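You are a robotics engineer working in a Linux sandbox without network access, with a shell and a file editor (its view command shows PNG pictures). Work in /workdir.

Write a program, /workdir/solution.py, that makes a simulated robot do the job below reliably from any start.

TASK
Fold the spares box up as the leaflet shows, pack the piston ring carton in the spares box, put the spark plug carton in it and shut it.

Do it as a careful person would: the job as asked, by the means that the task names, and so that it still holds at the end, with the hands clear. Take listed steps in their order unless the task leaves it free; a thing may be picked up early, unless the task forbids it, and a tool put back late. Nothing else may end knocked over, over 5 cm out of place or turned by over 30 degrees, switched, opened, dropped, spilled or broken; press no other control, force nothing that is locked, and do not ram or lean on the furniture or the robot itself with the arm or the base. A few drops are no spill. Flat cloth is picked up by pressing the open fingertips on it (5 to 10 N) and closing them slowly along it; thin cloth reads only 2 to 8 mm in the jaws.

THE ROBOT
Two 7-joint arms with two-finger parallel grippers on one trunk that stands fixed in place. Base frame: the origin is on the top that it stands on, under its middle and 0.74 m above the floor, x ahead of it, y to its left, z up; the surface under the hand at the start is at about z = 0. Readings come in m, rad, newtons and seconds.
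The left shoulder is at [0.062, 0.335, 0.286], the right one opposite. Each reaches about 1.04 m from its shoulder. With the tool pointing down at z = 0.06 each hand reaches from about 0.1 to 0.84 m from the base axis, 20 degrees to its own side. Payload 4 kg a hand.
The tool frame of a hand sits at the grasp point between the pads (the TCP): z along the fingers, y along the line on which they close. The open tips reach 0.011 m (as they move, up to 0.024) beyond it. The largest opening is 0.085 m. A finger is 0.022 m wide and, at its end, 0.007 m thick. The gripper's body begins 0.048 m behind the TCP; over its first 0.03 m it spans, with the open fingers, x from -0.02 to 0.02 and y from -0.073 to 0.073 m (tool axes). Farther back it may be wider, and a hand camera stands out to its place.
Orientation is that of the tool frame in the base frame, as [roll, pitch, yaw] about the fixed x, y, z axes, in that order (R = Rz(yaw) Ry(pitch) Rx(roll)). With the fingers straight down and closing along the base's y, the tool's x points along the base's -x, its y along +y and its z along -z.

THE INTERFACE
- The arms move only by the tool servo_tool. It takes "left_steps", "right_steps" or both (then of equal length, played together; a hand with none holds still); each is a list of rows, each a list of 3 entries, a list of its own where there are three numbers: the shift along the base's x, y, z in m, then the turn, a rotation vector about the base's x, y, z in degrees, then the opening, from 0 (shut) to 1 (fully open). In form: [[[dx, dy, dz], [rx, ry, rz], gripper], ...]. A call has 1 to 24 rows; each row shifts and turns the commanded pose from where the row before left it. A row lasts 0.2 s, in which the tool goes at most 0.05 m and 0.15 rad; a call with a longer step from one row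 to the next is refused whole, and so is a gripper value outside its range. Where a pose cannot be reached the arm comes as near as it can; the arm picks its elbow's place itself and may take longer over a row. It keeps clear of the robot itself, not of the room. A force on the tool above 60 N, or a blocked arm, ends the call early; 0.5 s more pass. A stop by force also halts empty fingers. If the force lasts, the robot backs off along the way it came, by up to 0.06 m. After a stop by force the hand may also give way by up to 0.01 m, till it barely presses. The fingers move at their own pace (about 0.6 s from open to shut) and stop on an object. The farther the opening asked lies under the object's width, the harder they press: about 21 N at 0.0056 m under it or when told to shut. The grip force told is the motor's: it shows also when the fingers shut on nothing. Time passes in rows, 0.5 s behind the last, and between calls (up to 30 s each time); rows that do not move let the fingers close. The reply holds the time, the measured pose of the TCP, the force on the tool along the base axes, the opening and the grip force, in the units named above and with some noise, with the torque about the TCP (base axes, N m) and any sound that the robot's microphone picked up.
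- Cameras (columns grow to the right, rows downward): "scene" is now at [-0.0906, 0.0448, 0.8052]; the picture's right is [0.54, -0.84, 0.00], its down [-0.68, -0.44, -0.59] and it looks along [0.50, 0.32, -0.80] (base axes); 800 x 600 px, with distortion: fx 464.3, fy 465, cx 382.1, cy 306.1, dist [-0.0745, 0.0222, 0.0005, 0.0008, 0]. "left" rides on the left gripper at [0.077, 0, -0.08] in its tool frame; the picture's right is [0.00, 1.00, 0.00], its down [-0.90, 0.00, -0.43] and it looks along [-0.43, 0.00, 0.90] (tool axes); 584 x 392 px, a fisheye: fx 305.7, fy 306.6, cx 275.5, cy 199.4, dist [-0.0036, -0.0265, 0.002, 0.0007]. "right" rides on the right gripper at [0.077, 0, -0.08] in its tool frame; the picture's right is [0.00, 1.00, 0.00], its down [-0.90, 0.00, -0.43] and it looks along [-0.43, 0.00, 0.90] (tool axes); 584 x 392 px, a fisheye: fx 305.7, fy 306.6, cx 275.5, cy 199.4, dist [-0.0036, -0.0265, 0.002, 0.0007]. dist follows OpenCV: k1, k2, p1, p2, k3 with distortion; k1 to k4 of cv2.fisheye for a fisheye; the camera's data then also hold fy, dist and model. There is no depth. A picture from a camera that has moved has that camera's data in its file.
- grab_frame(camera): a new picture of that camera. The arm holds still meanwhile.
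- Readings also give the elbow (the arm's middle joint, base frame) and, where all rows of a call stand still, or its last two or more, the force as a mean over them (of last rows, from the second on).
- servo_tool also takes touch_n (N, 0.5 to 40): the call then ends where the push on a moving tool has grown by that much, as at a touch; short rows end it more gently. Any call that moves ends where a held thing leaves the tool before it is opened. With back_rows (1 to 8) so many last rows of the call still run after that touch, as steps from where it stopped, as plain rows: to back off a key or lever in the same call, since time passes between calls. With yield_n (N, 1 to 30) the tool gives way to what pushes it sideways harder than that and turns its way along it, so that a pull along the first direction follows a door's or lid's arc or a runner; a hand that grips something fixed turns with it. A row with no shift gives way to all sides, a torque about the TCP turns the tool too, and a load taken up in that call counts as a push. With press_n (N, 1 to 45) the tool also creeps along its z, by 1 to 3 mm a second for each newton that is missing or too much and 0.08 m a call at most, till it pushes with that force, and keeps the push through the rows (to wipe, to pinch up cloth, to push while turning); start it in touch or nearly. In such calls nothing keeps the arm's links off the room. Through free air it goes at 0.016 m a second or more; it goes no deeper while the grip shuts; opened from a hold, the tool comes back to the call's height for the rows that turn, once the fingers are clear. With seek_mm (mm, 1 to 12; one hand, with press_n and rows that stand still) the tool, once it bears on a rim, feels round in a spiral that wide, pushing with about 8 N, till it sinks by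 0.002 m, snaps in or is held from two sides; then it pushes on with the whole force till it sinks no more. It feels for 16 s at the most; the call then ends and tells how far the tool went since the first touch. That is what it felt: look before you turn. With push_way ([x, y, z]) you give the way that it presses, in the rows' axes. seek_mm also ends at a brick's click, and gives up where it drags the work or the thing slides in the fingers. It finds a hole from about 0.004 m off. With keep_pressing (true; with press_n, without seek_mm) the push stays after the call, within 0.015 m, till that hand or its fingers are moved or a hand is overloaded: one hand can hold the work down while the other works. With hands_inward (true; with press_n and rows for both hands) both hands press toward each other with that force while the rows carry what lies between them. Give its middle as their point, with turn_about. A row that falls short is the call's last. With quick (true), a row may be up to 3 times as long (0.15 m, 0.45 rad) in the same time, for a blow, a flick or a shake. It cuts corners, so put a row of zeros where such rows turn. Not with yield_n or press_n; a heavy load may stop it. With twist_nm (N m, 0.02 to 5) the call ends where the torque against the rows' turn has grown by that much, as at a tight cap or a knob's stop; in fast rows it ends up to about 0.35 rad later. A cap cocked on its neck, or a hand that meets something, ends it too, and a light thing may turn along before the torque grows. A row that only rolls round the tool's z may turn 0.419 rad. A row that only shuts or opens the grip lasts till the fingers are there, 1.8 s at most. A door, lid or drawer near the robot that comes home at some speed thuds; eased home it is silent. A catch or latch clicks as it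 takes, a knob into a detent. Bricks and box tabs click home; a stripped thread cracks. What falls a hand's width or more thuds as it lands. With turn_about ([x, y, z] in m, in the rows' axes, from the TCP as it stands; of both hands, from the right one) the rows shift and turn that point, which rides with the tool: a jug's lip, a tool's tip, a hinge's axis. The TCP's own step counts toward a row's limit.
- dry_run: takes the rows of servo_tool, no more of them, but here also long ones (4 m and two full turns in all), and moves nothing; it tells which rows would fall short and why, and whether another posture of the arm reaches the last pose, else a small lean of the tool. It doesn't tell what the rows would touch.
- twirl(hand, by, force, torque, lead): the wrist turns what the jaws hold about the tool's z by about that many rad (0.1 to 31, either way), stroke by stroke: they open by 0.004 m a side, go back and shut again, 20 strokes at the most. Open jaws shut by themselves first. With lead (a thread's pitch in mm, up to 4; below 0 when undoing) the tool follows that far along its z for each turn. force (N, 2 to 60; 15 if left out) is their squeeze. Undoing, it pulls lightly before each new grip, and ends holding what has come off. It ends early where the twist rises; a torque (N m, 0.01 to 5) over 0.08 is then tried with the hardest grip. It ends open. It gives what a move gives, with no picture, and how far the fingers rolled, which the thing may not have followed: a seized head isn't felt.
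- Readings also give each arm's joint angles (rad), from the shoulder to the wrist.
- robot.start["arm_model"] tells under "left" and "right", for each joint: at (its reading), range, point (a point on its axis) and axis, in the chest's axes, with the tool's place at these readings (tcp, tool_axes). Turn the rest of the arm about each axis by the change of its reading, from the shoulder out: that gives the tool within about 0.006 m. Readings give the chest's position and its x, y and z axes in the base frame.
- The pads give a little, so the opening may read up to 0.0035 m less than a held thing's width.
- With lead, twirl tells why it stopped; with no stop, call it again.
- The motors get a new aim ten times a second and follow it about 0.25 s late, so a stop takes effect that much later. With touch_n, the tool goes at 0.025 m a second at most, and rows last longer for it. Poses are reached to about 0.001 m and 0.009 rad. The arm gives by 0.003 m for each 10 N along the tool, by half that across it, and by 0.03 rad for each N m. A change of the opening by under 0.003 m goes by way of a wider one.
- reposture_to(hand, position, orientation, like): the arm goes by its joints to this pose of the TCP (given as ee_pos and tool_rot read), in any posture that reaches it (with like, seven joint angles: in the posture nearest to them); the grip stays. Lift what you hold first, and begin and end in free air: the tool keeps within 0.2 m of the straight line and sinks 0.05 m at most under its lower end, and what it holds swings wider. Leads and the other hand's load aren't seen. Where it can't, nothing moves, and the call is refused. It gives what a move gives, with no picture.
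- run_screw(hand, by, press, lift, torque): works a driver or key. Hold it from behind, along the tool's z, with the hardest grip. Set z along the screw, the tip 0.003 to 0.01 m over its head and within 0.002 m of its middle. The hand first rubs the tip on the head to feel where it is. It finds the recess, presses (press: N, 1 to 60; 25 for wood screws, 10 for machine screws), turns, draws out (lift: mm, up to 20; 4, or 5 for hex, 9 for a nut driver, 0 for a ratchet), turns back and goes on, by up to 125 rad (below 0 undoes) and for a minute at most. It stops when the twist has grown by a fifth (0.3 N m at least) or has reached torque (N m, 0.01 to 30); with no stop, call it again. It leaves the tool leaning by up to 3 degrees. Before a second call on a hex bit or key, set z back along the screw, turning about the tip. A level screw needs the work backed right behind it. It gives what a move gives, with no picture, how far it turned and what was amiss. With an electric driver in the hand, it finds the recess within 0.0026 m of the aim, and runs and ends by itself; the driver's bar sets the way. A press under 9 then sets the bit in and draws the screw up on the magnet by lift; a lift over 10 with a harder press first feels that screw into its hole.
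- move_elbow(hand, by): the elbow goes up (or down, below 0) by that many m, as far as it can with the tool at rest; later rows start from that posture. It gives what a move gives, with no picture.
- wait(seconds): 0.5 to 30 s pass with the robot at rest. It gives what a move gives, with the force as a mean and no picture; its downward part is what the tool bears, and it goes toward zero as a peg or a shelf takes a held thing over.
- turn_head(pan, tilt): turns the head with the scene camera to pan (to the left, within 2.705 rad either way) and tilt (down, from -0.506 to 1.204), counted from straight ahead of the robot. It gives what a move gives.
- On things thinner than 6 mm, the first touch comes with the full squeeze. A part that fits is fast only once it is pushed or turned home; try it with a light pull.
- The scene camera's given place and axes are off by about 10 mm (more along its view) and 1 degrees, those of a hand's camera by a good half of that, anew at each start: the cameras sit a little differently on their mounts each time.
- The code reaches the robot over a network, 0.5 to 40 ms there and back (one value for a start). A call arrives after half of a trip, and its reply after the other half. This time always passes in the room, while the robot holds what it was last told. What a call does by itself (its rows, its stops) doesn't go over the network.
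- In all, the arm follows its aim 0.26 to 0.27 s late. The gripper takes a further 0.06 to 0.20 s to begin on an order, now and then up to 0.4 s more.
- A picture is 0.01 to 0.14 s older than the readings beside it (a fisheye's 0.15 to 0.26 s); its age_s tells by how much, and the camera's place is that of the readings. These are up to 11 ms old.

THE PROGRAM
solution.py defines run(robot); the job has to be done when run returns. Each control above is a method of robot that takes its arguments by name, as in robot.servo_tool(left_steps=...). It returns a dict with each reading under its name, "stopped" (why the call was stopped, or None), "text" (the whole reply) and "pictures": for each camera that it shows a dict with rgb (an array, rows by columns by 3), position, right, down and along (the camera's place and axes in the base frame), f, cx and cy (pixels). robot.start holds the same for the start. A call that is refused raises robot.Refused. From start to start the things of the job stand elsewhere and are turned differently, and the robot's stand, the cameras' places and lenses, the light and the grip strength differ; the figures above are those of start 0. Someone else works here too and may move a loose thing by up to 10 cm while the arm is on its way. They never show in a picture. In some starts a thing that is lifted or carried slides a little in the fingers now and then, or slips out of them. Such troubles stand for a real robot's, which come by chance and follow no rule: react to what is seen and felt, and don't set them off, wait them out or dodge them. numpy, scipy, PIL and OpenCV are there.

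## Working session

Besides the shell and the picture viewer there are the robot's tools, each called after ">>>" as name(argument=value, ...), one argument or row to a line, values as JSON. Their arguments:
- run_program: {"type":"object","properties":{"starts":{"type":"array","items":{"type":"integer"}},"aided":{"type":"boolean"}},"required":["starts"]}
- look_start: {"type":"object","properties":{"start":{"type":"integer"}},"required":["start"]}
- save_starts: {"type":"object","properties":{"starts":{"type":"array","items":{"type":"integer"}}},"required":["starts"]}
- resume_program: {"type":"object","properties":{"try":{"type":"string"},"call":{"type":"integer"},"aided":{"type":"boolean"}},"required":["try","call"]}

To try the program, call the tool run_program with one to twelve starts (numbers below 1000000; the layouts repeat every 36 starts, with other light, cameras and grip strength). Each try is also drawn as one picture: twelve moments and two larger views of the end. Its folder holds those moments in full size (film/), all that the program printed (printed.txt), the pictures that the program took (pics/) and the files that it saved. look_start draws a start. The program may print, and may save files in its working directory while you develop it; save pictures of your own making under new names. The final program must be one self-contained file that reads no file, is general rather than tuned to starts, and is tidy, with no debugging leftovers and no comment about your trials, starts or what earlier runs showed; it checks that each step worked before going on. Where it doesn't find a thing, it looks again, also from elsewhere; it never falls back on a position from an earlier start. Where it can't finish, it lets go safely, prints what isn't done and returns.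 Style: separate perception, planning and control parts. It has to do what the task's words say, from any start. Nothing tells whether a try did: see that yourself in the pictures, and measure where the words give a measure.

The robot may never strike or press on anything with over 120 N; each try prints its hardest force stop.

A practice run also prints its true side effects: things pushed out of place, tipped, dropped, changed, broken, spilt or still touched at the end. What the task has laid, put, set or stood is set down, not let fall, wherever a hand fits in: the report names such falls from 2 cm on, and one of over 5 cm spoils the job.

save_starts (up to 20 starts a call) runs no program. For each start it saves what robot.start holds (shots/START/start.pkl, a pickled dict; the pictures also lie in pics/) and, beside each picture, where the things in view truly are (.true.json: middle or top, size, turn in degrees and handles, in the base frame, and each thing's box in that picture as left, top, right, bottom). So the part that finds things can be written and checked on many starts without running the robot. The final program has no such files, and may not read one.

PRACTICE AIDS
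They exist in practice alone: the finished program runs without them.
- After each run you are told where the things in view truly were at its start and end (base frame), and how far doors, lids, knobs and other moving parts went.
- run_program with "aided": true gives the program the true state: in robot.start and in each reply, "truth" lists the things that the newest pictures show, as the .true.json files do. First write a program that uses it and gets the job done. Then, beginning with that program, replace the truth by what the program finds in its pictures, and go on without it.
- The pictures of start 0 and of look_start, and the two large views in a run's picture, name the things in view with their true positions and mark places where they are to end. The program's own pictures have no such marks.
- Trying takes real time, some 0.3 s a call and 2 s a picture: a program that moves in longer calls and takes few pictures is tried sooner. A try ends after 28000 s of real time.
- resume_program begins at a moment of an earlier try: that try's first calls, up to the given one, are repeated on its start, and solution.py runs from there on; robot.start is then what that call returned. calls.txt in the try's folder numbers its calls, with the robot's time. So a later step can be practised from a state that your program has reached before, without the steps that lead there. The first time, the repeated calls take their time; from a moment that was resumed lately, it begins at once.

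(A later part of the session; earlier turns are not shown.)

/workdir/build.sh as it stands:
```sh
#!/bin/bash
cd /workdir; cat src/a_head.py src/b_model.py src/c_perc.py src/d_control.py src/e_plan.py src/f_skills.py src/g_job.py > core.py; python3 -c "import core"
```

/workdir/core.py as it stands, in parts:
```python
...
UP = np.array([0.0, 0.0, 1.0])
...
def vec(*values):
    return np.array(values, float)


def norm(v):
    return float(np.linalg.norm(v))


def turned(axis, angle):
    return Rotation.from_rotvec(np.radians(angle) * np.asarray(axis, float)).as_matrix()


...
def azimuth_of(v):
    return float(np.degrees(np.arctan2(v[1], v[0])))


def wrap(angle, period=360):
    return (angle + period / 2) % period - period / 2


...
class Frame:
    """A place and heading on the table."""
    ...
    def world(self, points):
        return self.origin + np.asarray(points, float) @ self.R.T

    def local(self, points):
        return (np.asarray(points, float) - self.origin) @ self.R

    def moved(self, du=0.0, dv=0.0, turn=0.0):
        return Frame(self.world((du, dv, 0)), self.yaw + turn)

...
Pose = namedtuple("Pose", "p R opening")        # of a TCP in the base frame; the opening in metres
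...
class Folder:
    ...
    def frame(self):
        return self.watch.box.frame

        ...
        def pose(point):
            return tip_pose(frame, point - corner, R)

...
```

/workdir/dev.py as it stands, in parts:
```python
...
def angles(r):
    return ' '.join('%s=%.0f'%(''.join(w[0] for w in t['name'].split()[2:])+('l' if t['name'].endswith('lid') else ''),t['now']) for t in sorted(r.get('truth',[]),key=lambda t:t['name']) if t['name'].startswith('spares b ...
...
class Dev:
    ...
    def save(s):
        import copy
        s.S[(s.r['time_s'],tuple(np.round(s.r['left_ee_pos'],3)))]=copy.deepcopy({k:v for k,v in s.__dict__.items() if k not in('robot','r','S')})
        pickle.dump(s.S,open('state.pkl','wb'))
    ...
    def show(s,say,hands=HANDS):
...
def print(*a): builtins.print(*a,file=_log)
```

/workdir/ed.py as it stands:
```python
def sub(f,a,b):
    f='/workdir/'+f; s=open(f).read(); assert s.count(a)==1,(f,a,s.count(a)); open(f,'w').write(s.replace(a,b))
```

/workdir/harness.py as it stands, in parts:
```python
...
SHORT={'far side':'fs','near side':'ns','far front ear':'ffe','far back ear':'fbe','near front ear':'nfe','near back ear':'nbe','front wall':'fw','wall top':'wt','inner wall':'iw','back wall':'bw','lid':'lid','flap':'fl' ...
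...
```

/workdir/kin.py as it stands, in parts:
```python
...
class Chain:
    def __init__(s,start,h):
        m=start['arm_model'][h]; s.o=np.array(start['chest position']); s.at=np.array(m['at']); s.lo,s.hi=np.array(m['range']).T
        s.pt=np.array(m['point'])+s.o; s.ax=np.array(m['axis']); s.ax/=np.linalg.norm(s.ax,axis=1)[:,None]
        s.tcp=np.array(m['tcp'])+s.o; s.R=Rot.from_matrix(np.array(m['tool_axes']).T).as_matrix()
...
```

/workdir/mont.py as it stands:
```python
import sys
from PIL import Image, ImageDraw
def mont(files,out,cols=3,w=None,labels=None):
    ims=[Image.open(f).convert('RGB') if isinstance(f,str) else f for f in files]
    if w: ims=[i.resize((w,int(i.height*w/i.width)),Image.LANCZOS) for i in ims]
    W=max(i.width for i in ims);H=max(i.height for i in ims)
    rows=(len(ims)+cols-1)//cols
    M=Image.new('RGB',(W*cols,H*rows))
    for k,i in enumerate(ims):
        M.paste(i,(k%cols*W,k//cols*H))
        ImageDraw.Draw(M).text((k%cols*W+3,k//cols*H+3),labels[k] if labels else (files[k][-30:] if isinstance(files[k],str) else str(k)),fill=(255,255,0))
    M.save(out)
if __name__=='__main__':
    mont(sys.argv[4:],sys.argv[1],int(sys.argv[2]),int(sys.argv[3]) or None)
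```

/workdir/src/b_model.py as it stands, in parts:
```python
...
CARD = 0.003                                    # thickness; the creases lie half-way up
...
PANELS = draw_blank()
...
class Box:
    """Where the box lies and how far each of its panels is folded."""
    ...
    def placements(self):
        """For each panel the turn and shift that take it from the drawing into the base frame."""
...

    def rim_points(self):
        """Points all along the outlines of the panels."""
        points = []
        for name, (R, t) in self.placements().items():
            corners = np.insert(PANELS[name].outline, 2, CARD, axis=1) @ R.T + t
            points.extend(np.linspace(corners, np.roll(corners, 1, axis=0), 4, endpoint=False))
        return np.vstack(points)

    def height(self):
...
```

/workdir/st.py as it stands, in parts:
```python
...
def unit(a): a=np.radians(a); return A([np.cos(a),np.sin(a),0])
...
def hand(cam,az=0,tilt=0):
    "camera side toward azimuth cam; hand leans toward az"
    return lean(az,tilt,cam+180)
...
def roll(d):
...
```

```bash
cd /workdir && cat > src/c_perc.py <<'E'
# ============================================================================= perception

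Edges = namedtuple("Edges", "panel spot outward cut")
Sighting = namedtuple("Sighting", "place floor strength")

MOUNT_DOUBT = vec(0.012, 0.012, 0.012, 0.006, 0.006, 0.010)     # of a camera's given turn and place


def sample_edges():
    """Evenly spaced spots on the panels' outlines, and whether the card is cut or creased there."""
    rows = []
    for index, panel in enumerate(PANELS.values()):
        for a, b in zip(panel.outline, np.roll(panel.outline, -1, axis=0)):
            count = int(norm(b - a) / 0.01 + 0.3)
            outward = vec(b[1] - a[1], a[0] - b[0], 0) / norm(b - a)
            for k in range(count):
                spot = vec(*a + (b - a) * (k + 0.5) / count, CARD / 2)
                beyond = tuple((spot + 0.0005 * outward)[:2])
                joined = any(cv2.pointPolygonTest(other.outline.astype(np.float32), beyond, False) > 0
                             for other in PANELS.values())
                rows.append((index, spot, outward, not joined))
    return Edges(*map(np.array, zip(*rows)))


def half_planes(outline):
    hull = cv2.convexHull(outline.astype(np.float32))[:, 0].astype(float)
    normals = unit(np.roll(hull, -1, axis=0) - hull)[:, ::-1] * (1, -1)
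    return normals, (normals * hull).sum(axis=1)


EDGES = sample_edges()
PANEL_BOUNDS = [half_planes(panel.outline) for panel in PANELS.values()]


def hand_spheres(pose, carries_camera):
    """Spheres (centre and radius) that cover a hand, as far as it can get in a camera's way."""
    half = pose.opening / 2
    spheres = [(0, side * y, z, radius) for side in (1, -1) for y, z, radius in (
        (half + 0.003, 0.014, 0.015), (half + 0.006, -0.004, 0.018), (0.8 * half + 0.016, -0.025, 0.022),
        (0.5 * half + 0.036, -0.045, 0.022), (0.055, -0.065, 0.024), (0.015, -0.06, 0.034))]
    if not carries_camera:
        spheres += [(0.07, 0, -0.09, 0.04)] + [(0, 0, -z, 0.055) for z in np.arange(0.1, 0.34, 0.04)]
    spheres = np.array(spheres)
    return np.column_stack([pose.p + spheres[:, :3] @ pose.R.T, spheres[:, 3]])


def card_tint(rgb):
    return rgb[..., 1] - 0.5 * rgb[..., 2]


class View:
    """A picture, with the means to find the points of the room in it."""

    def __init__(self, picture, mount, spheres):
        self.picture = picture
        self.rgb = cv2.GaussianBlur(picture["rgb"].astype(np.float32), (0, 0), 0.7)
        self.tint = card_tint(self.rgb)
        self.axes = np.array([picture[name] for name in ("right", "down", "along")], float)
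        self.mount = mount
        self.spheres = spheres

    @property
    def eye(self):
        return self.picture["position"] - self.mount[3:] @ self.axes

    def pixels(self, points):
        lens, k = self.picture, self.picture["dist"]
        seen = (points - self.eye) @ self.axes.T
        x, y, z = np.moveaxis(seen + np.cross(self.mount[:3], seen), -1, 0)
        if lens["model"] == "fisheye":
            radius = np.hypot(x, y) + 1e-9
            t = np.minimum(np.arctan2(radius, z), 1.4)
            scale = t * np.polyval([*k[::-1], 1], t * t) / radius
            x, y = x * scale, y * scale
        else:
            a, b = np.clip([x, y] / np.maximum(z, 1e-3), -1.5, 1.5)
            r2 = a * a + b * b
            scale = 1 + r2 * (k[0] + r2 * (k[1] + r2 * k[4])) + 2 * (k[2] * b + k[3] * a)
            x, y = a * scale + k[3] * r2, b * scale + k[2] * r2
        return np.stack([lens["f"] * x + lens["cx"], lens["fy"] * y + lens["cy"]], axis=-1)

    def shows(self, points):
        """Whether these points lie within the picture and behind no hand."""
        pixels, rays = self.pixels(points), points - self.eye
        length = np.linalg.norm(rays, axis=-1)
        shown = ((pixels > 3) & (pixels < vec(*self.tint.shape[::-1]) - 4)).all(axis=-1)
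        shown &= rays @ self.axes[2] > 0.55 * length
        for *centre, radius in self.spheres:
            along = np.clip(rays @ (centre - self.eye) / length, 0, length)
            shown &= norm(centre - self.eye) ** 2 - along ** 2 > radius ** 2
        return shown

    def plan(self, middle, reach, cell, height):
        """The picture redrawn from straight above, and where that drawing is to be trusted."""
        steps = np.arange(-round(reach / cell), round(reach / cell) + 1) * cell
        x, y = np.meshgrid(middle[0] + steps, middle[1] + steps)
        points = np.dstack([x, y, np.full_like(x, height)])
        blur = cell * self.picture["f"] / self.eye[2] / 3
        rgb = cv2.remap(cv2.GaussianBlur(self.rgb, (0, 0), blur), self.pixels(points).astype(np.float32),
                        None, cv2.INTER_LINEAR)
        return rgb, self.shows(points)


# ----------------------------------------------------------------------------- coarse search

def stand_out(image, known, cells):
    """How much each known cell differs from its surroundings."""
    weight = known.astype(np.float32)
    around = cv2.GaussianBlur(image * weight, (0, 0), cells) / (cv2.GaussianBlur(weight, (0, 0), cells) + 1e-6)
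    return (image - around) * weight


def best_match(view, contrast, middle, cell, height, shapes):
    """Slide each of `shapes` (a place with its polygons) over a plan; give the best place and its score."""
    best = -np.inf, None
    for place, polygons in shapes:
        shadows = [(view.eye + (p - view.eye) * ((view.eye[2] - height) / np.maximum(view.eye[2] - p[:, 2:], 0.1))
                    - place.origin)[:, :2] / cell for p in polygons]
        half = min(int(np.abs(np.vstack(shadows)).max()) + 8, len(contrast) // 2)
        mask = np.zeros((2 * half + 1,) * 2, np.float32)
        for shadow in shadows:
            cv2.fillPoly(mask, [np.round((shadow + half) * 16).astype(np.int32)], 1, shift=4)
        stencil = cv2.GaussianBlur(mask, (0, 0), 0.8) - cv2.GaussianBlur(mask, (0, 0), 3)
        scores = cv2.filter2D(contrast, -1, stencil / np.abs(stencil).sum(), borderType=cv2.BORDER_CONSTANT)
        _, score, _, spot = cv2.minMaxLoc(scores)
        if score > best[0]:
            best = score, Frame(middle[:2] + (vec(*spot) - len(contrast) // 2) * cell, place.yaw)
    return best


def search_box(view, box, reach, turns):
    """The place, within `reach` of where `box` is thought to be, at which its outline fits best."""
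    cell, middle = 0.004, box.frame.origin
    rgb, known = view.plan(middle, reach + 0.3, cell, CARD)
    contrast = np.clip(stand_out(np.log(np.maximum(card_tint(rgb), 0) + 15), known, 3), -0.2, 0.2)
    turned_boxes = [box.changed(box.frame.moved(turn=turn)) for turn in turns]
    score, place = best_match(view, contrast, middle, cell, CARD, [(b.frame, b.polygons()) for b in turned_boxes])
    return box.changed(place), score


# ----------------------------------------------------------------------------- fitting the box

class Outline:
    """The edges of a box that a view ought to show as a fall from bright card to something darker."""

    def __init__(self, view, box):
        self.view = view
        R, t = self._placements(box)
        faces, outward = R[EDGES.panel, :, 2], np.einsum("nij,nj->ni", R[EDGES.panel], EDGES.outward)
        middle = np.einsum("nij,nj->ni", R[EDGES.panel], EDGES.spot) + t[EDGES.panel]
        facing = np.sign(dot(faces, view.eye - middle))
        spots = EDGES.spot + CARD / 2 * np.where(EDGES.cut[:, None], facing[:, None] * UP, EDGES.outward)
        points = np.einsum("nij,nj->ni", R[EDGES.panel], spots) + t[EDGES.panel]

        rays, along = points - view.eye, np.cross(faces, outward)
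        pixel = np.linalg.norm(rays, axis=1, keepdims=True) / view.picture["f"]
        across = unit(np.cross(rays, along))
        across *= np.sign(dot(across, outward))[:, None] * pixel
        inside, owner = self._first_hits(R, t, rays - 2.5 * across)
        outside, _ = self._first_hits(R, t, rays + 3 * across)
        slack = 0.005 / np.linalg.norm(rays, axis=1)
        cut_shows = EDGES.cut & (-dot(unit(rays), outward) * CARD > 1.3 * pixel[:, 0]) & (outside > 1 + slack)
        keep = (np.isfinite(inside) & ((owner == EDGES.panel) | (inside > 1 - slack))
                & (np.isinf(outside) | cut_shows) & view.shows(points + 3 * across) & view.shows(points - 3 * across))

        self.panel, self.spots, points = EDGES.panel[keep], spots[keep], points[keep]
        self.pixels = view.pixels(points)
        self.stride = view.pixels(points + 0.002 * along[keep]) - self.pixels
        self.normals = unit(self.stride[:, ::-1] * (1, -1))
        self.normals *= np.sign(dot(self.normals, view.pixels(points + across[keep]) - self.pixels))[:, None]

    @staticmethod
    def _placements(box):
        return map(np.array, zip(*box.placements().values()))

    def _first_hits(self, R, t, rays):
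        """At what multiple of its length each ray first meets the card, and on which panel."""
        depths = np.full((len(PANELS), len(rays)), np.inf)
        for index, (normals, limits) in enumerate(PANEL_BOUNDS):
            eye, ways = (self.view.eye - t[index]) @ R[index], rays @ R[index]
            depth = (np.clip(eye[2], 0, CARD) - eye[2]) / (ways[:, 2] + 1e-12)
            hit = (depth > 0) & ((eye[:2] + depth[:, None] * ways[:, :2]) @ normals.T < limits + 0.0004).all(axis=1)
            depths[index, hit] = depth[hit]
        return depths.min(axis=0), depths.argmin(axis=0)

    def find(self, reach):
        """How many pixels off the steepest fall lies at each spot, and how clear it is (0 to 1)."""
        if not len(self.pixels):
            return np.zeros(0), np.zeros(0)
        offsets = np.arange(-reach - 2, reach + 2.1, 0.5)
        lines = self.pixels[:, None] + offsets[:, None] * self.normals[:, None]
        profile = np.mean([cv2.remap(self.view.tint, (lines + k * self.stride[:, None]).astype(np.float32),
                                     None, cv2.INTER_LINEAR) for k in range(-2, 3)], axis=0)
        fall, offsets = profile[:, :-4] - profile[:, 4:], offsets[2:-2]
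        peak = (fall[:, 1:-1] >= fall[:, :-2]) & (fall[:, 1:-1] > fall[:, 2:])
        clear = np.clip(fall[:, 1:-1] / (profile[:, 1:-5] + 10) / 0.2, 0, 1) * peak
        best = (clear * np.sqrt(np.abs(fall[:, 1:-1])) * np.exp(-0.5 * (offsets[1:-1] / reach) ** 2)).argmax(axis=1)
        before, top, after = (fall[np.arange(len(best)), best + k] for k in range(3))
        shift = 0.25 * (before - after) / np.minimum(before - 2 * top + after, -1e-6)
        return offsets[best + 1] + np.clip(shift, -0.5, 0.5), clear[np.arange(len(best)), best]

    def drift(self, box):
        """How far the spots move across their edges when the box, or the view's mount, is changed."""
        R, t = self._placements(box)
        points = np.einsum("nij,nj->ni", R[self.panel], self.spots) + t[self.panel]
        return dot(self.view.pixels(points) - self.pixels, self.normals)

    def backing(self, reach=1.5):
        """For each spot, from 0 to 1, how well the picture bears it out."""
        offsets, clear = self.find(reach)
        return clear * (np.abs(offsets) <= reach)


def fit_box(views, box, loose=(), calibrate=False, reaches=(10, 6, 3, 2)):
    """Adjust the box's place and folds, and on request the camera's mount, to the edges in view."""
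    names = [name for name in PANELS if name in loose or abs(box.angles[name]) > 3]
    doubt = np.r_[0.01, 0.01, 3, [12 if name in loose else 3 for name in names], MOUNT_DOUBT[:6 * calibrate]]
    start, given, change = box, views[0].mount, np.zeros(len(doubt))

    def apply(change):
        amounts = change * doubt
        for view in views if calibrate else ():
            view.mount = given + amounts[-6:]
        return start.changed(start.frame.moved(*amounts[:3]),
                             {name: start.angles[name] + by for name, by in zip(names, amounts[3:])})

    def drift(outlines, change):
        changed = apply(change)
        return np.concatenate([outline.drift(changed) for outline in outlines])

    for reach in reaches:
        outlines = [Outline(view, box) for view in views]
        offsets, clear = map(np.concatenate, zip(*(outline.find(reach) for outline in outlines)))
        slopes = np.column_stack([drift(outlines, change + 0.01 * way) / 0.01 for way in np.eye(len(doubt))])
        step = np.zeros(len(doubt))
        for spread in np.geomspace(reach, max(0.6, reach / 6), 8):
            weighted = slopes.T * clear / (1 + ((offsets - slopes @ step) / spread) ** 2) ** 2
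            step = np.linalg.solve(weighted @ slopes + np.eye(len(doubt)), weighted @ offsets - change)
        change += step
        box = apply(change)
    return box


def agreement(views, box, panels=PANELS):
    """The share of these panels' edges that the views bear out, and how many spots that rests on."""
    wanted = [index for index, name in enumerate(PANELS) if name in panels]
    outlines = [Outline(view, box) for view in views]
    backing = np.concatenate([outline.backing()[np.isin(outline.panel, wanted)] for outline in outlines])
    return backing.sum() / max(len(backing), 1), len(backing)


class Eyes:
    def __init__(self, robot):
        self.robot = robot


E
python3 - <<'E'
from ed import sub
sub('src/a_head.py','''def turned(axis, angle):
    return Rotation.from_rotvec(np.radians(angle) * np.asarray(axis, float)).as_matrix()
''','''def unit(vectors):
    return vectors / (np.linalg.norm(vectors, axis=-1, keepdims=True) + 1e-12)


def dot(a, b):
    return (a * b).sum(axis=-1)


def turned(axis, angle):
    return cv2.Rodrigues(np.radians(angle) * np.asarray(axis, float))[0]
''')
sub('src/b_model.py','''    def rim_points(self):
        """Points all along the outlines of the panels."""
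        points = []
        for name, (R, t) in self.placements().items():
            corners = np.insert(PANELS[name].outline, 2, CARD, axis=1) @ R.T + t
            points.extend(np.linspace(corners, np.roll(corners, 1, axis=0), 4, endpoint=False))
        return np.vstack(points)
''','''    def polygons(self):
        return [np.insert(PANELS[name].outline, 2, CARD, axis=1) @ R.T + t
                for name, (R, t) in self.placements().items()]

    def rim_points(self):
        """Points all along the outlines of the panels."""
        return np.vstack([corners + share * (np.roll(corners, 1, axis=0) - corners)
                          for corners in self.polygons() for share in (0, 0.25, 0.5, 0.75)])
''')
E
./build.sh
cat > vt.py <<'E'
"offline vision test helpers"
import pickle,glob,time,sys,numpy as np,cv2
from PIL import Image
from core import *
from harness import SHORT
np.set_printoptions(precision=1,suppress=True,linewidth=200)
def hand_pose(pic,opening=0.0):
    A=np.array([pic[k] for k in('right','down','along')],float); B=np.array([[0,1,0],[-.902,0,-.431],[-.431,0,.902]])
    R=A.T@B; return Pose(np.array(pic['position'])-R@(0.077,0,-0.08),R,opening)
def load(f,mount=None):
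    d=pickle.load(open(f,'rb')); d['f']=f
    op=0.085 if 'confirm_carton' in d['stack'] else 0.034 if 'swing_back_wall' in d['stack'] else 0.0
    sp=d['spheres'] if 'spheres' in d else hand_spheres(hand_pose(d['pic'],op),True)
    d['view']=View(d['pic'],np.zeros(6) if mount is None else mount,sp)
    o,y,a=d['truth']; T=d['T']; far='spares box lid flap' if abs(a['back wall'])<1 and abs(a['lid'])<1 else None
    if far in T:
        y2=azimuth_of(o-vec(*T[far]['pivot'][:2],0))
        if abs(wrap(y2-y))<0.8: y=y2
    d['box']=Box(Frame(o,y),a); return d
def err(b,t):
    e=t.frame.local(b.frame.origin)*1000; return np.r_[e[:2],wrap(b.frame.yaw-t.frame.yaw)]
def draw(view,box,s=2):
    im=cv2.resize(view.picture['rgb'],None,fx=s,fy=s,interpolation=cv2.INTER_CUBIC); o=Outline(view,box); b=o.backing()
    for p,n,k in zip(o.pixels,o.normals,b):
        c=(0,255,0) if k>.6 else (255,255,0) if k>.25 else (255,0,0); q=(p+.5)*s-.5
        cv2.circle(im,tuple(np.round(q*16).astype(int)),24,c,-1,cv2.LINE_AA,4)
    return Image.fromarray(im)
E
cat > t1.py <<'E'
from vt import *
import json,truth
for s in range(36):
    d=pickle.load(open(f'shots/{s}/start.pkl','rb')); pic=d['pictures']['scene']
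    T={t['name']:t for f in glob.glob(f'shots/{s}/pics/*.true.json') for t in (lambda j:j if isinstance(j,list) else j.get('things',j.get('truth')))(json.load(open(f)))}
    t0=time.time(); v=View(pic,np.zeros(6),[])
    b,sc=search_box(v,Box(Frame((0.35,0.2),0)),0.25,np.arange(-180,180,3))
    tb=T['spares box']; e=(b.frame.origin[:2]-tb['centre'][:2])*1000
    print(s,'%.3f'%sc,e,'%.0f'%wrap(b.frame.yaw-tb['yaw']+90),'%.1fs'%(time.time()-t0),end=' | ' if s%3<2 else '\n')
E
python3 t1.py
```

```text
0 0.064 [12.  1.] 1 0.7s | 1 0.087 [5. 3.] -1 0.7s | 2 0.080 [-23.   4.] -1 0.7s
3 0.057 [-15.  15.] -2 0.6s | 4 0.063 [-3. -6.] 1 0.6s | 5 0.086 [-6.  0.] 0 0.6s
6 0.068 [-24.   5.] 1 0.6s | 7 0.063 [-10.   1.] -1 0.6s | 8 0.067 [ 13. -14.] 1 0.6s
9 0.075 [-10. -15.] 0 0.6s | 10 0.089 [-14.  15.] 0 0.6s | 11 0.083 [-7. -4.] 0 0.6s
12 0.063 [-20. -19.] 0 0.6s | 13 0.090 [12. -2.] -1 0.6s | 14 0.069 [-3. -6.] 0 0.6s
15 0.069 [-17.   7.] 0 0.6s | 16 0.065 [-16.  11.] 1 0.6s | 17 0.073 [-19.  19.] 2 0.6s
18 0.070 [-6. 11.] 3 0.6s | 19 0.071 [15.  6.] -1 0.6s | 20 0.072 [-10.   3.] -1 0.6s
21 0.086 [-4.  3.] 0 0.6s | 22 0.065 [-17. -12.] -1 0.6s | 23 0.074 [1. 9.] 0 0.6s
24 0.081 [-3. 11.] -1 0.6s | 25 0.058 [-14.  14.] 2 0.6s | 26 0.060 [-20.  10.] 0 0.6s
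27 0.070 [ 5. 11.] 1 0.6s | 28 0.085 [15. 14.] -3 0.6s | 29 0.060 [ 1. -3.] 2 0.6s
30 0.082 [13.  4.] 2 0.6s | 31 0.063 [ -3. -21.] 2 0.6s | 32 0.050 [-11.  -3.] 0 0.6s
33 0.084 [4. 6.] 1 0.6s | 34 0.083 [-4.  1.] 1 0.6s | 35 0.076 [15.  7.] -1 0.6s
```

```bash
cd /workdir && cat > t2.py <<'E'
from vt import *
rng=np.random.default_rng(0); mounts={}
def calibrate(run):
    D=[load(f) for f in sorted(glob.glob(run+'/v*_left.pkl'))[:3]]; V=[d['view'] for d in D]; t=D[1]['box']
    b=t.changed(t.frame.moved(*rng.normal(0,.015,2),rng.normal(0,2)))
    b,sc=search_box(V[1],b,0.12,np.arange(-180,180,3)); e0=err(b,t)
    b=fit_box(V,b,calibrate=True,reaches=(24,16,10,6,3,2,2))
    return V,b,t,sc,e0
if __name__=='__main__':
  for run in sorted(glob.glob('runs/04[45]_*')):
    t0=time.time(); V,b,t,sc,e0=calibrate(run); m=V[0].mount; mounts[run]=m
    print(run[5:],'%.3f'%sc,e0,err(b,t),np.degrees(m[:3]),m[3:]*1000,'agree %.2f %d'%agreement(V,b),'%.1fs'%(time.time()-t0))
  pickle.dump(mounts,open('mounts.pkl','wb'))
E
python3 t2.py
```

```text
044_start13 0.052 [ -1.5 -10.2   1.3] [-0.3 -0.5 -0.2] [-0.1  0.8  0.6] [ 0.1  1.2 11.9] agree 0.94 310 0.6s
044_start22 0.042 [-8.7 -1.9  0.7] [-0.8  0.5  0.2] [0.  0.5 0.1] [-1.6 -3.3 12. ] agree 0.96 304 0.6s
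044_start3 0.068 [-5.7  5.3 -1.4] [-1.1 -1.1 -0.3] [ 0.2 -0.2  0.2] [ -3.8  -5.4 -12.2] agree 0.96 276 0.6s
044_start30 0.065 [-12.3   5.7   0.1] [-0.5  0.8  0.1] [ 0.1 -0.2  0.6] [-8.3 -5.4  0.6] agree 0.96 287 0.6s
044_start31 0.070 [-6.3  0.4  0.5] [-0.  -0.3  0.5] [ 0.1 -0.  -0.3] [-4.9 -1.2  3.8] agree 0.91 306 0.6s
044_start9 0.081 [ 7.7 -1.  -0.6] [ 0.9 -0.6 -0.1] [0.7 0.9 0.5] [-3.   5.4 -6.4] agree 0.94 314 0.6s
045_start1 0.100 [ 3.5 -9.5 -0.3] [-1.1 -0.8  0.3] [-0.2  0.1  0.6] [4.5 4.7 5.5] agree 0.97 326 0.6s
045_start13 0.054 [-2.1 -8.4  0.7] [-0.4 -0.4 -0.2] [0.  0.7 0.5] [ 0.8  2.1 11.8] agree 0.95 316 0.6s
045_start21 0.078 [ 3.2 -3.1  1.5] [-0.5 -0.3 -0. ] [-0.2 -0.2 -0.1] [6. 0. 2.] agree 0.97 317 0.6s
045_start22 0.044 [-6.3 -2.1  0.4] [-0.9  0.6  0.4] [0.1 0.2 0.2] [-0.2 -2.6 11.9] agree 0.97 314 0.6s
045_start3 0.086 [-4.   8.4 -0.3] [-0.9 -1.2 -0.3] [ 0.2 -0.3  0.1] [ -3.   -5.5 -12.4] agree 0.96 278 0.6s
045_start30 0.062 [-10.9  10.6   0.7] [-0.3  0.6  0.1] [ 0.2 -0.2  0.5] [-8.5 -5.   0.8] agree 0.96 290 0.6s
045_start31 0.074 [-6.8  0.7  1.6] [-0.2 -0.3  0.5] [ 0.3 -0.1 -0.3] [-4.  -0.3  3.8] agree 0.92 321 0.6s
045_start9 0.079 [6.3 0.7 0. ] [ 1.  -0.7  0.1] [0.8 0.8 0.7] [-2.8  6.  -6.3] agree 0.95 318 0.6s
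```

```bash
cd /workdir && cat > t3.py <<'E'
from vt import *
from collections import defaultdict
rng=np.random.default_rng(0); mounts=pickle.load(open('mounts.pkl','rb'))
LOOSE={'far side':['far side','far front ear','far back ear'],'near side':['near side','near front ear','near back ear'],'near ears':['near front ear','near back ear'],'far ears':['far front ear','far back ear'],
 'front':['front wall','wall top','inner wall'],'far wing':['far wing'],'near wing':['near wing'],'flap':['flap'],'lid up':['back wall','lid'],'shut':['back wall','lid']}
R=defaultdict(list)
for run in sorted(glob.glob(sys.argv[1] if len(sys.argv)>1 else 'runs/045_*')):
    for f in sorted(glob.glob(run+'/v*_left.pkl')):
        d=load(f,mounts[run]); st=d['stage']
        if 'inspect' not in d['stack']: continue
        t=d['box']; L=LOOSE.get(st,[]); o,y,a=d['belief']
        b=Box(t.frame.moved(*rng.normal(0,.003,2),rng.normal(0,1)),a)
        if max([abs(a[k]-t.angles[k]) for k in a])>20: print('unexpected',f,st,'%.2f %d'%agreement([d['view']],fit_box([d['view']],b,L),L or PANELS)); continue
        b=fit_box([d['view']],b,L)
        R[st].append(np.r_[err(b,t),[b.angles[k]-t.angles[k] for k in L],100*agreement([d['view']],b)[0],100*agreement([d['view']],b,L)[0],agreement([d['view']],b,L)[1]])
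        if run.endswith('start3'): draw(d['view'],b,1).save(f'v/t_{len(glob.glob("v/t_*")):02d}.png')
for st,E in R.items():
    E=np.array(E); print(f'{st:10s} n={len(E)} min',E.min(0),'max',E.max(0))
E
rm -f v/t_*; python3 t3.py; python3 mont.py v/a.png 3 0 v/t_0[024579].png v/t_1[0134].png
```

```text
unexpected runs/045_start22/v161_left.pkl front 0.57 33
unexpected runs/045_start30/v259_left.pkl lid up 0.08 13
unexpected runs/045_start9/v190_left.pkl far wing 0.13 12
far side   n=7 min [ -1.7  -2.   -0.1 -10.5  -0.4   0.2  76.   38.6  25. ] max [ 0.4  0.5  0.7  3.9 17.4 19.6 93.1 95.7 53. ]
draw       n=7 min [-1.4 -1.6 -0.2 92.7  0.   0. ] max [ 1.1  0.1  0.7 97.8  0.   0. ]
near side  n=7 min [-1.3 -1.5 -0.3 -3.  -0.7 -1.3 87.1 63.  26. ] max [ 1.2  0.5  0.6 -1.4  0.8 -0.  95.2 88.5 30. ]
near ears  n=7 min [-1.4 -1.6 -0.3 -1.6  0.4 69.6 46.7 17. ] max [ 0.5  0.4  0.9 -1.   4.9 91.7 68.8 18. ]
far ears   n=7 min [-1.2 -1.5 -0.3 -1.8 -0.5 79.1 44.5 12. ] max [ 1.   0.9  0.9 15.9 13.1 87.  70.2 16. ]
front      n=6 min [-1.2 -2.3 -0.6 -1.6 -9.2 -0.5 80.6 88.6 33. ] max [ 0.6 -0.1  0.7 -0.9 -6.7 -0.1 88.2 94.1 35. ]
draw2      n=6 min [-0.8 -2.  -0.2 84.5  0.   0. ] max [ 0.8 -0.3  0.3 95.1  0.   0. ]
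far wing   n=5 min [-1.1 -1.9 -0.2 -2.4 77.2 29.1 12. ] max [  0.2   0.9   0.2   4.5  90.4 100.   24. ]
near wing  n=6 min [-0.6 -2.1 -0.1 -2.9 69.  19.5 10. ] max [ 1.5  0.   0.2 -0.8 88.8 58.3 16. ]
flap       n=6 min [-0.5 -2.8 -0.5 -4.6 72.7 77.  21. ] max [ 2.  -0.4  0.3 -0.8 87.  98.1 21. ]
lid up     n=4 min [-1.7 -0.7 -0.2 -2.5  0.5 50.6 22.4 12. ] max [-1.3  0.3  0.2  0.8  3.5 63.4 46.9 24. ]
pack       n=9 min [-3.2 -0.7 -0.6 48.2  0.   0. ] max [ 0.3  1.6  0.3 71.4  0.   0. ]
shut       n=3 min [-0.6 -5.8 -0.  -0.4 -0.8 79.4 72.7 40. ] max [-0.4  1.   0.1  0.2  3.3 90.  91.1 51. ]
```

View /workdir/v/a.png

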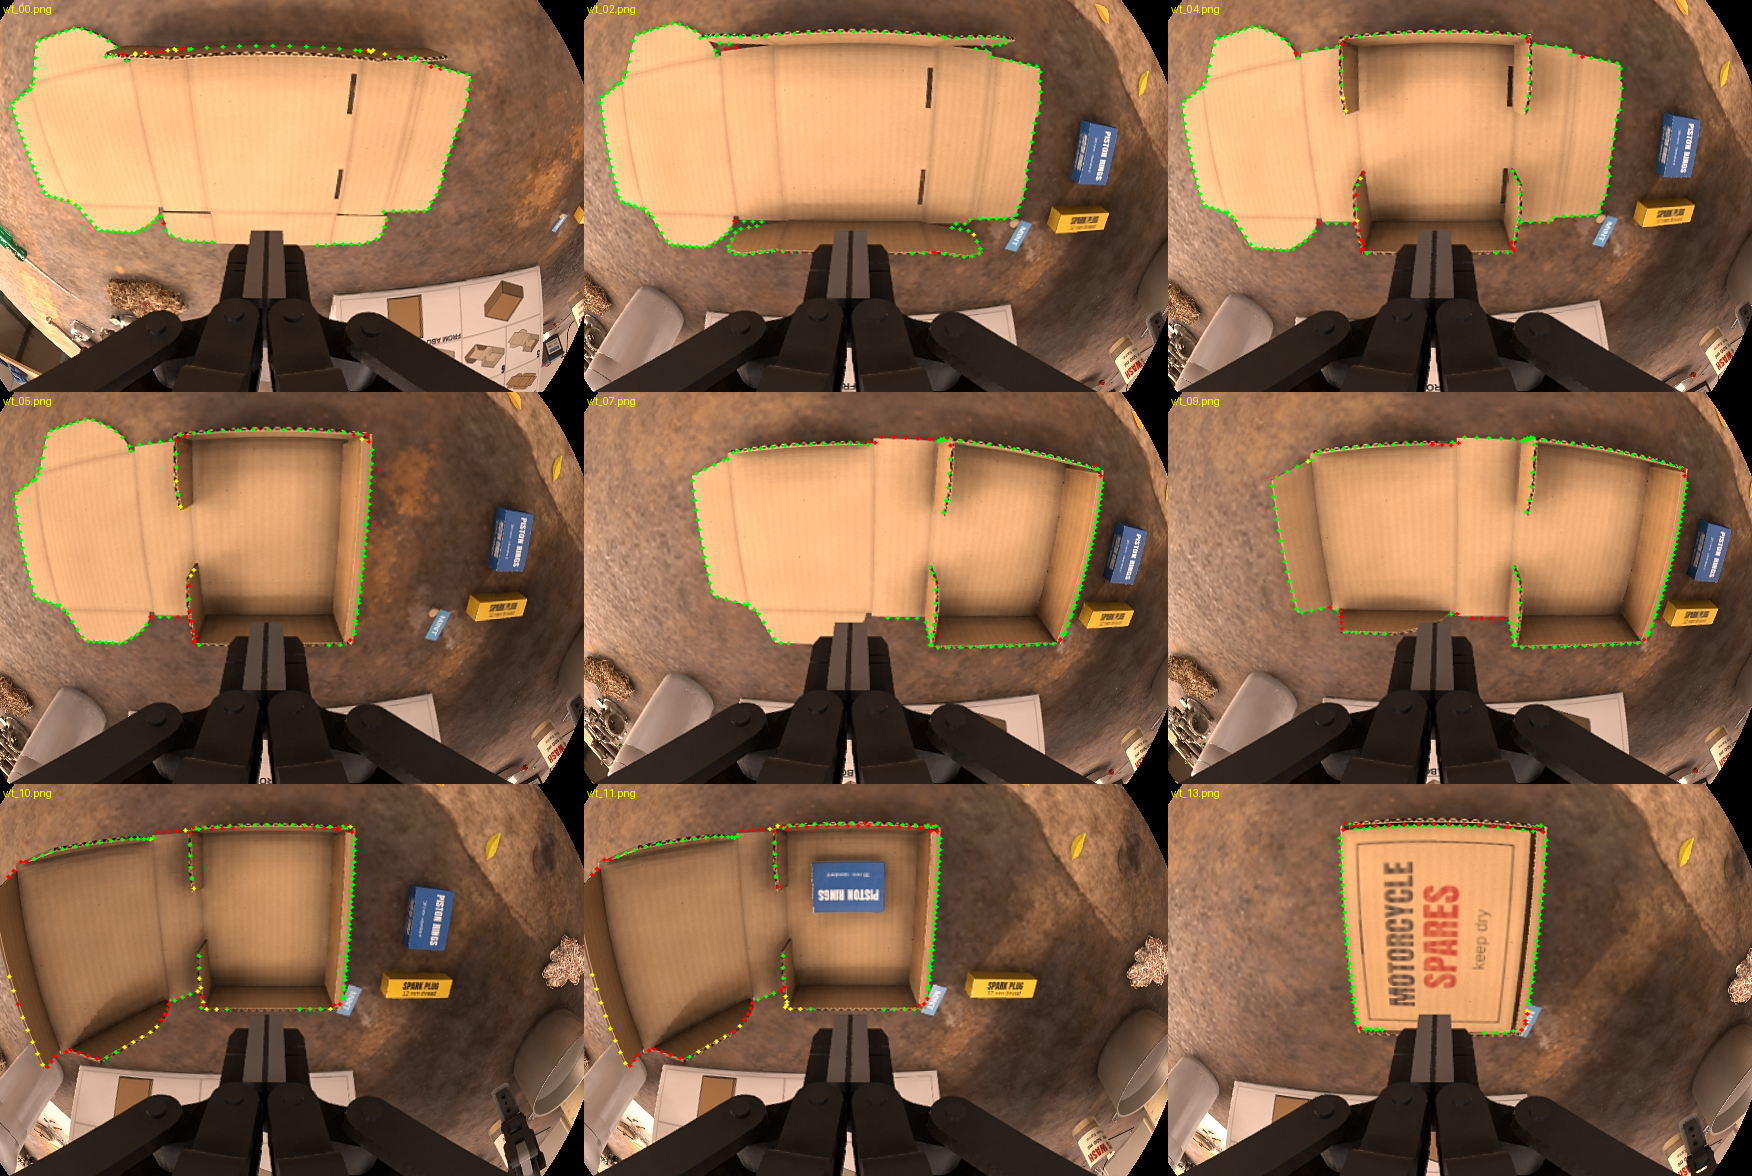

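```bash
cd /workdir && python3 - <<'E'
from ed import sub
s=open('src/c_perc.py').read()
a=s.index('class Outline:'); b=s.index('    @staticmethod\n    def _placements')
s=s[:a]+'''class Outline:
    """The edges of a box that a view ought to show.

    Most show as a fall from the card's colour to the table's, or to the dark of a cut face.  On
    raised panels the cuts across the flutes show as a rippled band instead.
    """

    def __init__(self, view, box):
        self.view = view
        R, t = self._placements(box)
        turns, shifts = R[EDGES.panel], t[EDGES.panel]
        faces, outward = turns[:, :, 2], np.einsum("nij,nj->ni", turns, EDGES.outward)
        rays = np.einsum("nij,nj->ni", turns, EDGES.spot) + shifts - view.eye
        pixel = np.linalg.norm(rays, axis=1) / view.picture["f"]
        cut_width = EDGES.cut * -dot(unit(rays), outward) * CARD / pixel
        rippled = (cut_width > 1.8) & (np.abs(EDGES.outward[:, 1]) > 0.8) & (np.abs(faces[:, 2]) < 0.7)
        to_face = -np.sign(dot(faces, rays)) * ~rippled
        spots = EDGES.spot + CARD / 2 * np.where(EDGES.cut[:, None], to_face[:, None] * UP, EDGES.outward)
        points = np.einsum("nij,nj->ni", turns, spots) + shifts

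        rays, along = points - view.eye, np.cross(faces, outward)
        across = unit(np.cross(rays, along))
        across *= (np.sign(dot(across, outward)) * pixel)[:, None]
        inside, owner = self._first_hits(R, t, rays - 2.5 * across)
        outside, _ = self._first_hits(R, t, rays + 3 * across)
        slack = 0.005 / np.linalg.norm(rays, axis=1)
        falls = np.isfinite(inside) & (np.isinf(outside) | (cut_width > 1.3) & (outside > 1 + slack))
        keep = (np.where(rippled, outside > 1 - slack, falls) & ((owner == EDGES.panel) | (inside > 1 - slack))
                & view.shows(points + 3 * across) & view.shows(points - 3 * across))

        self.panel, self.spots, self.rippled, points = EDGES.panel[keep], spots[keep], rippled[keep], points[keep]
        self.pixels = view.pixels(points)
        self.stride = view.pixels(points + 0.0012 * along[keep]) - self.pixels
        self.normals = unit(self.stride[:, ::-1] * (1, -1))
        self.normals *= np.sign(dot(self.normals, view.pixels(points + across[keep]) - self.pixels))[:, None]

'''+s[b:]
a=s.index('    def find(self, reach):'); b=s.index('    def drift(self, box):')
s=s[:a]+'''    def find(self, reach):
        """How many pixels off each spot its edge lies, and how clear it is (0 to 1)."""
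        if not len(self.pixels):
            return np.zeros(0), np.zeros(0)
        offsets = np.arange(-reach - 2, reach + 2.1, 0.5)
        middle = self.pixels[:, None] + offsets[:, None] * self.normals[:, None]
        lines = np.array([cv2.remap(self.view.rgb, (middle + k * self.stride[:, None]).astype(np.float32),
                                    None, cv2.INTER_LINEAR) for k in range(-4, 5)])
        tint, green = card_tint(lines).mean(axis=0), lines[:, :, 2:-2, 1]
        ripple = np.abs(green[:-4] - 2 * green[2:-2] + green[4:]).mean(axis=0)
        signal = np.where(self.rippled[:, None], ripple, tint[:, :-4] - tint[:, 4:])
        full = np.where(self.rippled[:, None], RIP * green.mean(axis=0) + 2, 0.2 * tint[:, :-4] + 2)
        before, top, after = signal[:, :-2], signal[:, 1:-1], signal[:, 2:]
        clear = np.clip(top / np.maximum(full[:, 1:-1], 2), 0, 1) * ((top >= before) & (top > after))
        offsets = offsets[3:-3] + np.clip(0.25 * (before - after) / np.minimum(before - 2 * top + after, -1e-6), -1, 1)
        best = np.arange(len(top)), (clear * np.abs(top) ** 0.5 * np.exp(-0.5 * (offsets / reach) ** 2)).argmax(axis=1)
        return offsets[best], clear[best]

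'''+s[b:]
s=s.replace('0.5 * rgb[..., 2]','KB * rgb[..., 2]').replace('MOUNT_DOUBT = ','KB, RIP = 0.85, 0.25\nMOUNT_DOUBT = ',1)
s=s.replace('        self.tint = card_tint(self.rgb)\n','').replace('self.tint.shape[::-1]','self.rgb.shape[1::-1]')
open('src/c_perc.py','w').write(s)
E
./build.sh; for k in 0.5 0.85 1.0; do sed -i "s/^KB, RIP = [0-9.]*,/KB, RIP = $k,/" core.py; echo KB $k; python3 t2.py | awk '{print $2}' | tr '\n' ' ';  python3 t2.py | grep 045 | cut -c1-62 | cut -d']' -f2 | tr '\n' ' '; echo; python3 t3.py | grep -v unexp; done
```

```text
KB 0.5
0.052 0.042 0.068 0.065 0.070 0.081 0.100 0.054 0.078 0.044 0.086 0.062 0.074 0.079  [-1.1 -0.8  0.3  [-0.4 -0.4 -0.2  [-0.5 -0.3  0.   [-0.9  0.6  0.4  [-0.9 -1.2 -0.3  [-0.3  0.6  0.1  [-0.2 -0.3  0.5  [ 1.  -0.7  0.1 
far side   n=7 min [-1.7 -1.7 -0.1 -1.4 -0.  -1.4 83.2 44.6 33. ] max [ 0.4  0.5  0.7 -0.8 16.7 12.5 93.  95.7 56. ]
draw       n=7 min [-1.4 -1.6 -0.2 93.1  0.   0. ] max [ 1.1  0.1  0.7 97.8  0.   0. ]
near side  n=7 min [-1.3 -1.4 -0.3 -0.9 -1.6 -1.6 88.9 69.  26. ] max [ 1.2  0.5  0.6 -0.2  0.4 -0.6 95.9 92.8 30. ]
near ears  n=7 min [-1.4 -1.6 -0.3 -1.9 -0.1 89.4 76.3 16. ] max [ 0.5  0.7  0.9 -1.   0.5 94.1 90.6 18. ]
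far ears   n=7 min [-1.2 -1.4 -0.3 -2.  -0.2 89.3 74.  12. ] max [  1.    0.8   0.9  -1.1   0.6  93.  100.   18. ]
front      n=6 min [-1.5 -2.2 -0.5 -1.5 -9.  -0.5 88.2 88.6 34. ] max [ 0.7  0.1  0.7 -1.  -7.2 -0.1 90.7 94.1 35. ]
draw2      n=6 min [-1.  -1.7 -0.2 85.7  0.   0. ] max [ 0.7 -0.4  0.3 93.9  0.   0. ]
far wing   n=5 min [-1.3 -1.7 -0.1 -2.5 77.3 56.  12. ] max [ 0.  -0.2  0.3 -1.6 91.5 91.7 25. ]
near wing  n=6 min [-0.9 -1.5 -0.  -1.  74.1 52.  10. ] max [ 1.4  0.5  0.2  0.7 86.  66.6 16. ]
flap       n=6 min [-1.2 -2.1 -0.3 -2.  73.5 77.1 21. ] max [ 1.5  0.1  0.2 -0.1 85.6 97.9 21. ]
lid up     n=4 min [-1.1 -0.6 -0.2 -1.5 -0.2 58.8 15.7 12. ] max [-0.1  0.5 -0.   0.4  2.2 68.9 32.1 24. ]
pack       n=9 min [-2.3 -1.3 -0.5 59.7  0.   0. ] max [ 0.4  1.3  0.1 78.   0.   0. ]
shut       n=3 min [-3.1 -2.1 -0.2  2.4 -2.6 80.5 91.9 37. ] max [-2.5 -0.2 -0.   2.6 -1.4 81.4 92.7 41. ]
KB 0.85
0.051 0.044 0.072 0.066 0.071 0.086 0.103 0.053 0.082 0.047 0.088 0.063 0.077 0.085  [-1.1 -0.8  0.2  [-0.4 -0.4 -0.2  [-0.4 -0.2  0.   [-0.9  0.6  0.4  [-1.  -1.2 -0.3  [-0.3  0.6  0.1  [-0.2 -0.3  0.5  [ 1.  -0.7  0.1 
far side   n=7 min [-1.6 -1.6 -0.1 -1.4  0.  -1.1 82.8 49.1 33. ] max [ 0.4  0.6  0.7 -0.8 16.8 12.5 91.7 92.5 56. ]
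draw       n=7 min [-1.4 -1.6 -0.2 92.3  0.   0. ] max [ 1.1  0.1  0.6 97.6  0.   0. ]
near side  n=7 min [-1.3 -1.4 -0.3 -0.9 -1.6 -1.7 89.3 72.3 27. ] max [ 1.2  0.6  0.6 -0.3  0.6 -0.8 96.3 93.7 30. ]
near ears  n=7 min [-1.4 -1.6 -0.3 -1.9 -0.1 88.9 75.4 16. ] max [ 0.5  0.7  0.9 -1.   0.5 92.5 88.8 18. ]
far ears   n=7 min [-1.2 -1.4 -0.3 -2.  -0.1 88.1 69.1 12. ] max [  1.    0.8   0.9  -1.1   0.6  91.6 100.   18. ]
front      n=6 min [-1.5 -2.2 -0.5 -1.5 -8.8 -0.5 85.  88.3 34. ] max [ 0.7  0.1  0.7 -1.1 -6.8 -0.1 90.4 96.1 35. ]
draw2      n=6 min [-1.  -1.8 -0.2 85.3  0.   0. ] max [ 0.7 -0.4  0.3 94.6  0.   0. ]
far wing   n=5 min [-1.3 -1.7 -0.2 -2.6 75.8 52.  12. ] max [ 0.  -0.3  0.3 -1.6 90.5 91.7 25. ]
near wing  n=6 min [-0.9 -1.3  0.  -0.9 73.7 53.4 10. ] max [ 1.3  0.5  0.3  0.1 86.8 82.9 16. ]
flap       n=6 min [-1.2 -2.2 -0.3 -2.1 75.1 82.2 21. ] max [ 1.4 -0.4  0.2 -0.3 85.5 97.8 21. ]
lid up     n=4 min [-1.1 -0.8 -0.2 -0.8 -0.8 61.5 14.7 12. ] max [-0.2  0.6 -0.1  1.1  1.5 67.2 28.3 24. ]
pack       n=9 min [-2.3 -1.3 -0.5 61.7  0.   0. ] max [ 0.5  1.2  0.  78.7  0.   0. ]
shut       n=3 min [-3.3 -2.  -0.2  2.4 -3.2 80.  92.1 36. ] max [-2.6  0.6 -0.1  2.9 -2.4 84.3 92.6 41. ]
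KB 1.0
0.051 0.045 0.075 0.068 0.073 0.089 0.104 0.052 0.085 0.052 0.090 0.065 0.080 0.091  [-0.8  0.5  0.2  [-1.1 -0.8  0.2  [-0.4 -0.3 -0.2  [-0.4 -0.2  0.   [-0.9  0.6  0.4  [-1.  -1.2 -0.3  [-0.3  0.7  0.1  [-0.1 -0.3  0.5  [ 1.  -0.7  0.1 
far side   n=7 min [-1.6 -1.7 -0.  -1.4  0.  -0.5 81.4 56.8 33. ] max [ 0.4  0.7  0.7 -0.9 16.9  5.5 89.9 84.4 56. ]
draw       n=7 min [-1.4 -1.6 -0.2 84.4  0.   0. ] max [ 1.1  0.1  0.6 96.7  0.   0. ]
near side  n=7 min [-1.4 -1.4 -0.4 -1.  -2.  -2.1 84.3 74.8 27. ] max [ 1.2  0.7  0.6 -0.1  0.6 -0.9 95.  93.5 30. ]
near ears  n=7 min [-1.4 -1.6 -0.3 -2.   0.  84.5 71.5 16. ] max [ 0.5  0.8  0.9 -1.3  0.5 91.9 87.5 18. ]
far ears   n=7 min [-1.3 -1.5 -0.3 -2.  -0.1 82.3 69.2 12. ] max [  1.    0.8   0.9  -1.2   0.5  90.5 100.   18. ]
front      n=6 min [-1.6 -2.2 -0.5 -1.5 -8.8 -0.5 85.5 80.6 34. ] max [ 0.7  0.2  0.7 -1.1 -4.7 -0.1 90.8 97.  35. ]
draw2      n=6 min [-1.  -1.9 -0.2 83.2  0.   0. ] max [ 0.7 -0.2  0.3 94.3  0.   0. ]
far wing   n=5 min [-1.3 -2.  -0.2 -2.6 75.1 59.4 12. ] max [-0.  -0.3  0.3 -1.8 88.2 75.  25. ]
near wing  n=6 min [-0.9 -2.  -0.  -0.8 72.  63.7 10. ] max [ 1.3  0.2  0.3  0.5 85.8 92.4 16. ]
flap       n=6 min [-1.4 -1.9 -0.2 -2.2 73.8 86.1 21. ] max [ 1.3  0.2  0.2 -0.3 86.6 98.4 21. ]
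lid up     n=4 min [-1.  -0.4 -0.2  1.6 -2.1 64.5 14.9 13. ] max [-0.5  0.8 -0.   2.5 -0.9 70.7 26.5 24. ]
pack       n=9 min [-2.2 -1.4 -0.4 59.8  0.   0. ] max [ 0.5  1.  -0.  75.9  0.   0. ]
shut       n=3 min [-3.4 -2.1 -0.2  2.4 -3.  79.1 91.6 35. ] max [-2.5  0.2 -0.2  3.  -2.4 85.2 92.2 41. ]
```

```bash
cd /workdir && ./build.sh; python3 t2.py >/dev/null; cat > t4.py <<'E'
from vt import *
from t2 import calibrate
from collections import defaultdict
R=defaultdict(list); N=list(PANELS)
for run in sorted(glob.glob('runs/045_*')):
    V,b,t,sc,e0=calibrate(run)
    for v in V:
        o=Outline(v,b); off,cl=o.find(4); pts=b.frame.world(o.spots)
        for p,s,x,c,P,n in zip(o.panel,o.spots,off,cl,pts,o.normals):
            i=np.argmin(np.linalg.norm(EDGES.spot[:,:2]-s[:2],axis=1)+10*(EDGES.panel!=p)); w=EDGES.outward[i]
            sc=(v.pixels(P+b.frame.R@w*0.001)-v.pixels(P))@n
            if c>.7: R[(N[p].replace('far ','').replace('near ',''),round(w[0],1),round(abs(w[1]),1),round(abs(s[:2]@w[:2])*1000))].append(x/sc)
for k in sorted(R):
    if len(R[k])>15: print(k,len(R[k]),'%.1f'%np.median(R[k]),end=' | ')
E
python3 t4.py; python3 - <<'E'
import sys; sys.argv=['x']
from vt import *
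from mont import mont
mounts=pickle.load(open('mounts.pkl','rb')); ims=[]
for run,st in (('runs/045_start13','shut'),('runs/045_start13','lid up'),('runs/045_start1','near wing')):
    for f in sorted(glob.glob(run+'/v*_left.pkl')):
        d=load(f,mounts[run])
        if d['stage']==st and 'inspect' in d['stack']:
            im=draw(d['view'],d['box'],2); ims.append(im.crop((250,0,850,600)) if st=='shut' else im.crop((0,0,850,600)) if st=='lid up' else im.crop((150,0,1100,600)))
W=sum(i.width for i in ims[:2]); M=Image.new('RGB',(W,1200)); M.paste(ims[0],(0,0)); M.paste(ims[1],(600,0)); M.paste(ims[2],(0,600)); M.save('v/a.png')
E
```

```text
('back ear', np.float64(-1.0), np.float64(0.0), 129) 83 -2.6 | ('back ear', np.float64(-0.5), np.float64(0.9), 172) 89 -0.5 | ('back ear', np.float64(0.0), np.float64(1.0), 89) 30 -0.8 | ('back ear', np.float64(0.0), np.float64(1.0), 136) 174 0.1 | ('flap', np.float64(-1.0), np.float64(0.0), 299) 104 -0.2 | ('flap', np.float64(-0.3), np.float64(1.0), 141) 87 -0.4 | ('front ear', np.float64(0.0), np.float64(1.0), 89) 35 -0.9 | ('front ear', np.float64(0.0), np.float64(1.0), 136) 162 0.0 | ('front ear', np.float64(0.5), np.float64(0.9), 172) 80 0.3 | ('front ear', np.float64(1.0), np.float64(0.0), 129) 120 -0.4 | ('inner wall', np.float64(0.0), np.float64(1.0), 82) 200 0.2 | ('inner wall', np.float64(1.0), np.float64(0.0), 179) 143 0.1 | ('inner wall', np.float64(1.0), np.float64(0.0), 182) 115 0.1 | ('lid', np.float64(0.0), np.float64(1.0), 82) 23 0.7 | ('side', np.float64(0.0), np.float64(1.0), 138) 570 0.0 | ('wing', np.float64(-0.9), np.float64(0.4), 261) 93 0.7 | ('wing', np.float64(0.0), np.float64(1.0), 126) 128 -0.4 | ('wing', np.float64(0.5), np.float64(0.9), 18) 78 -0.5 | ('wing', np.float64(0.7), np.float64(0.7), 27) 70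 -0.1 | 
```

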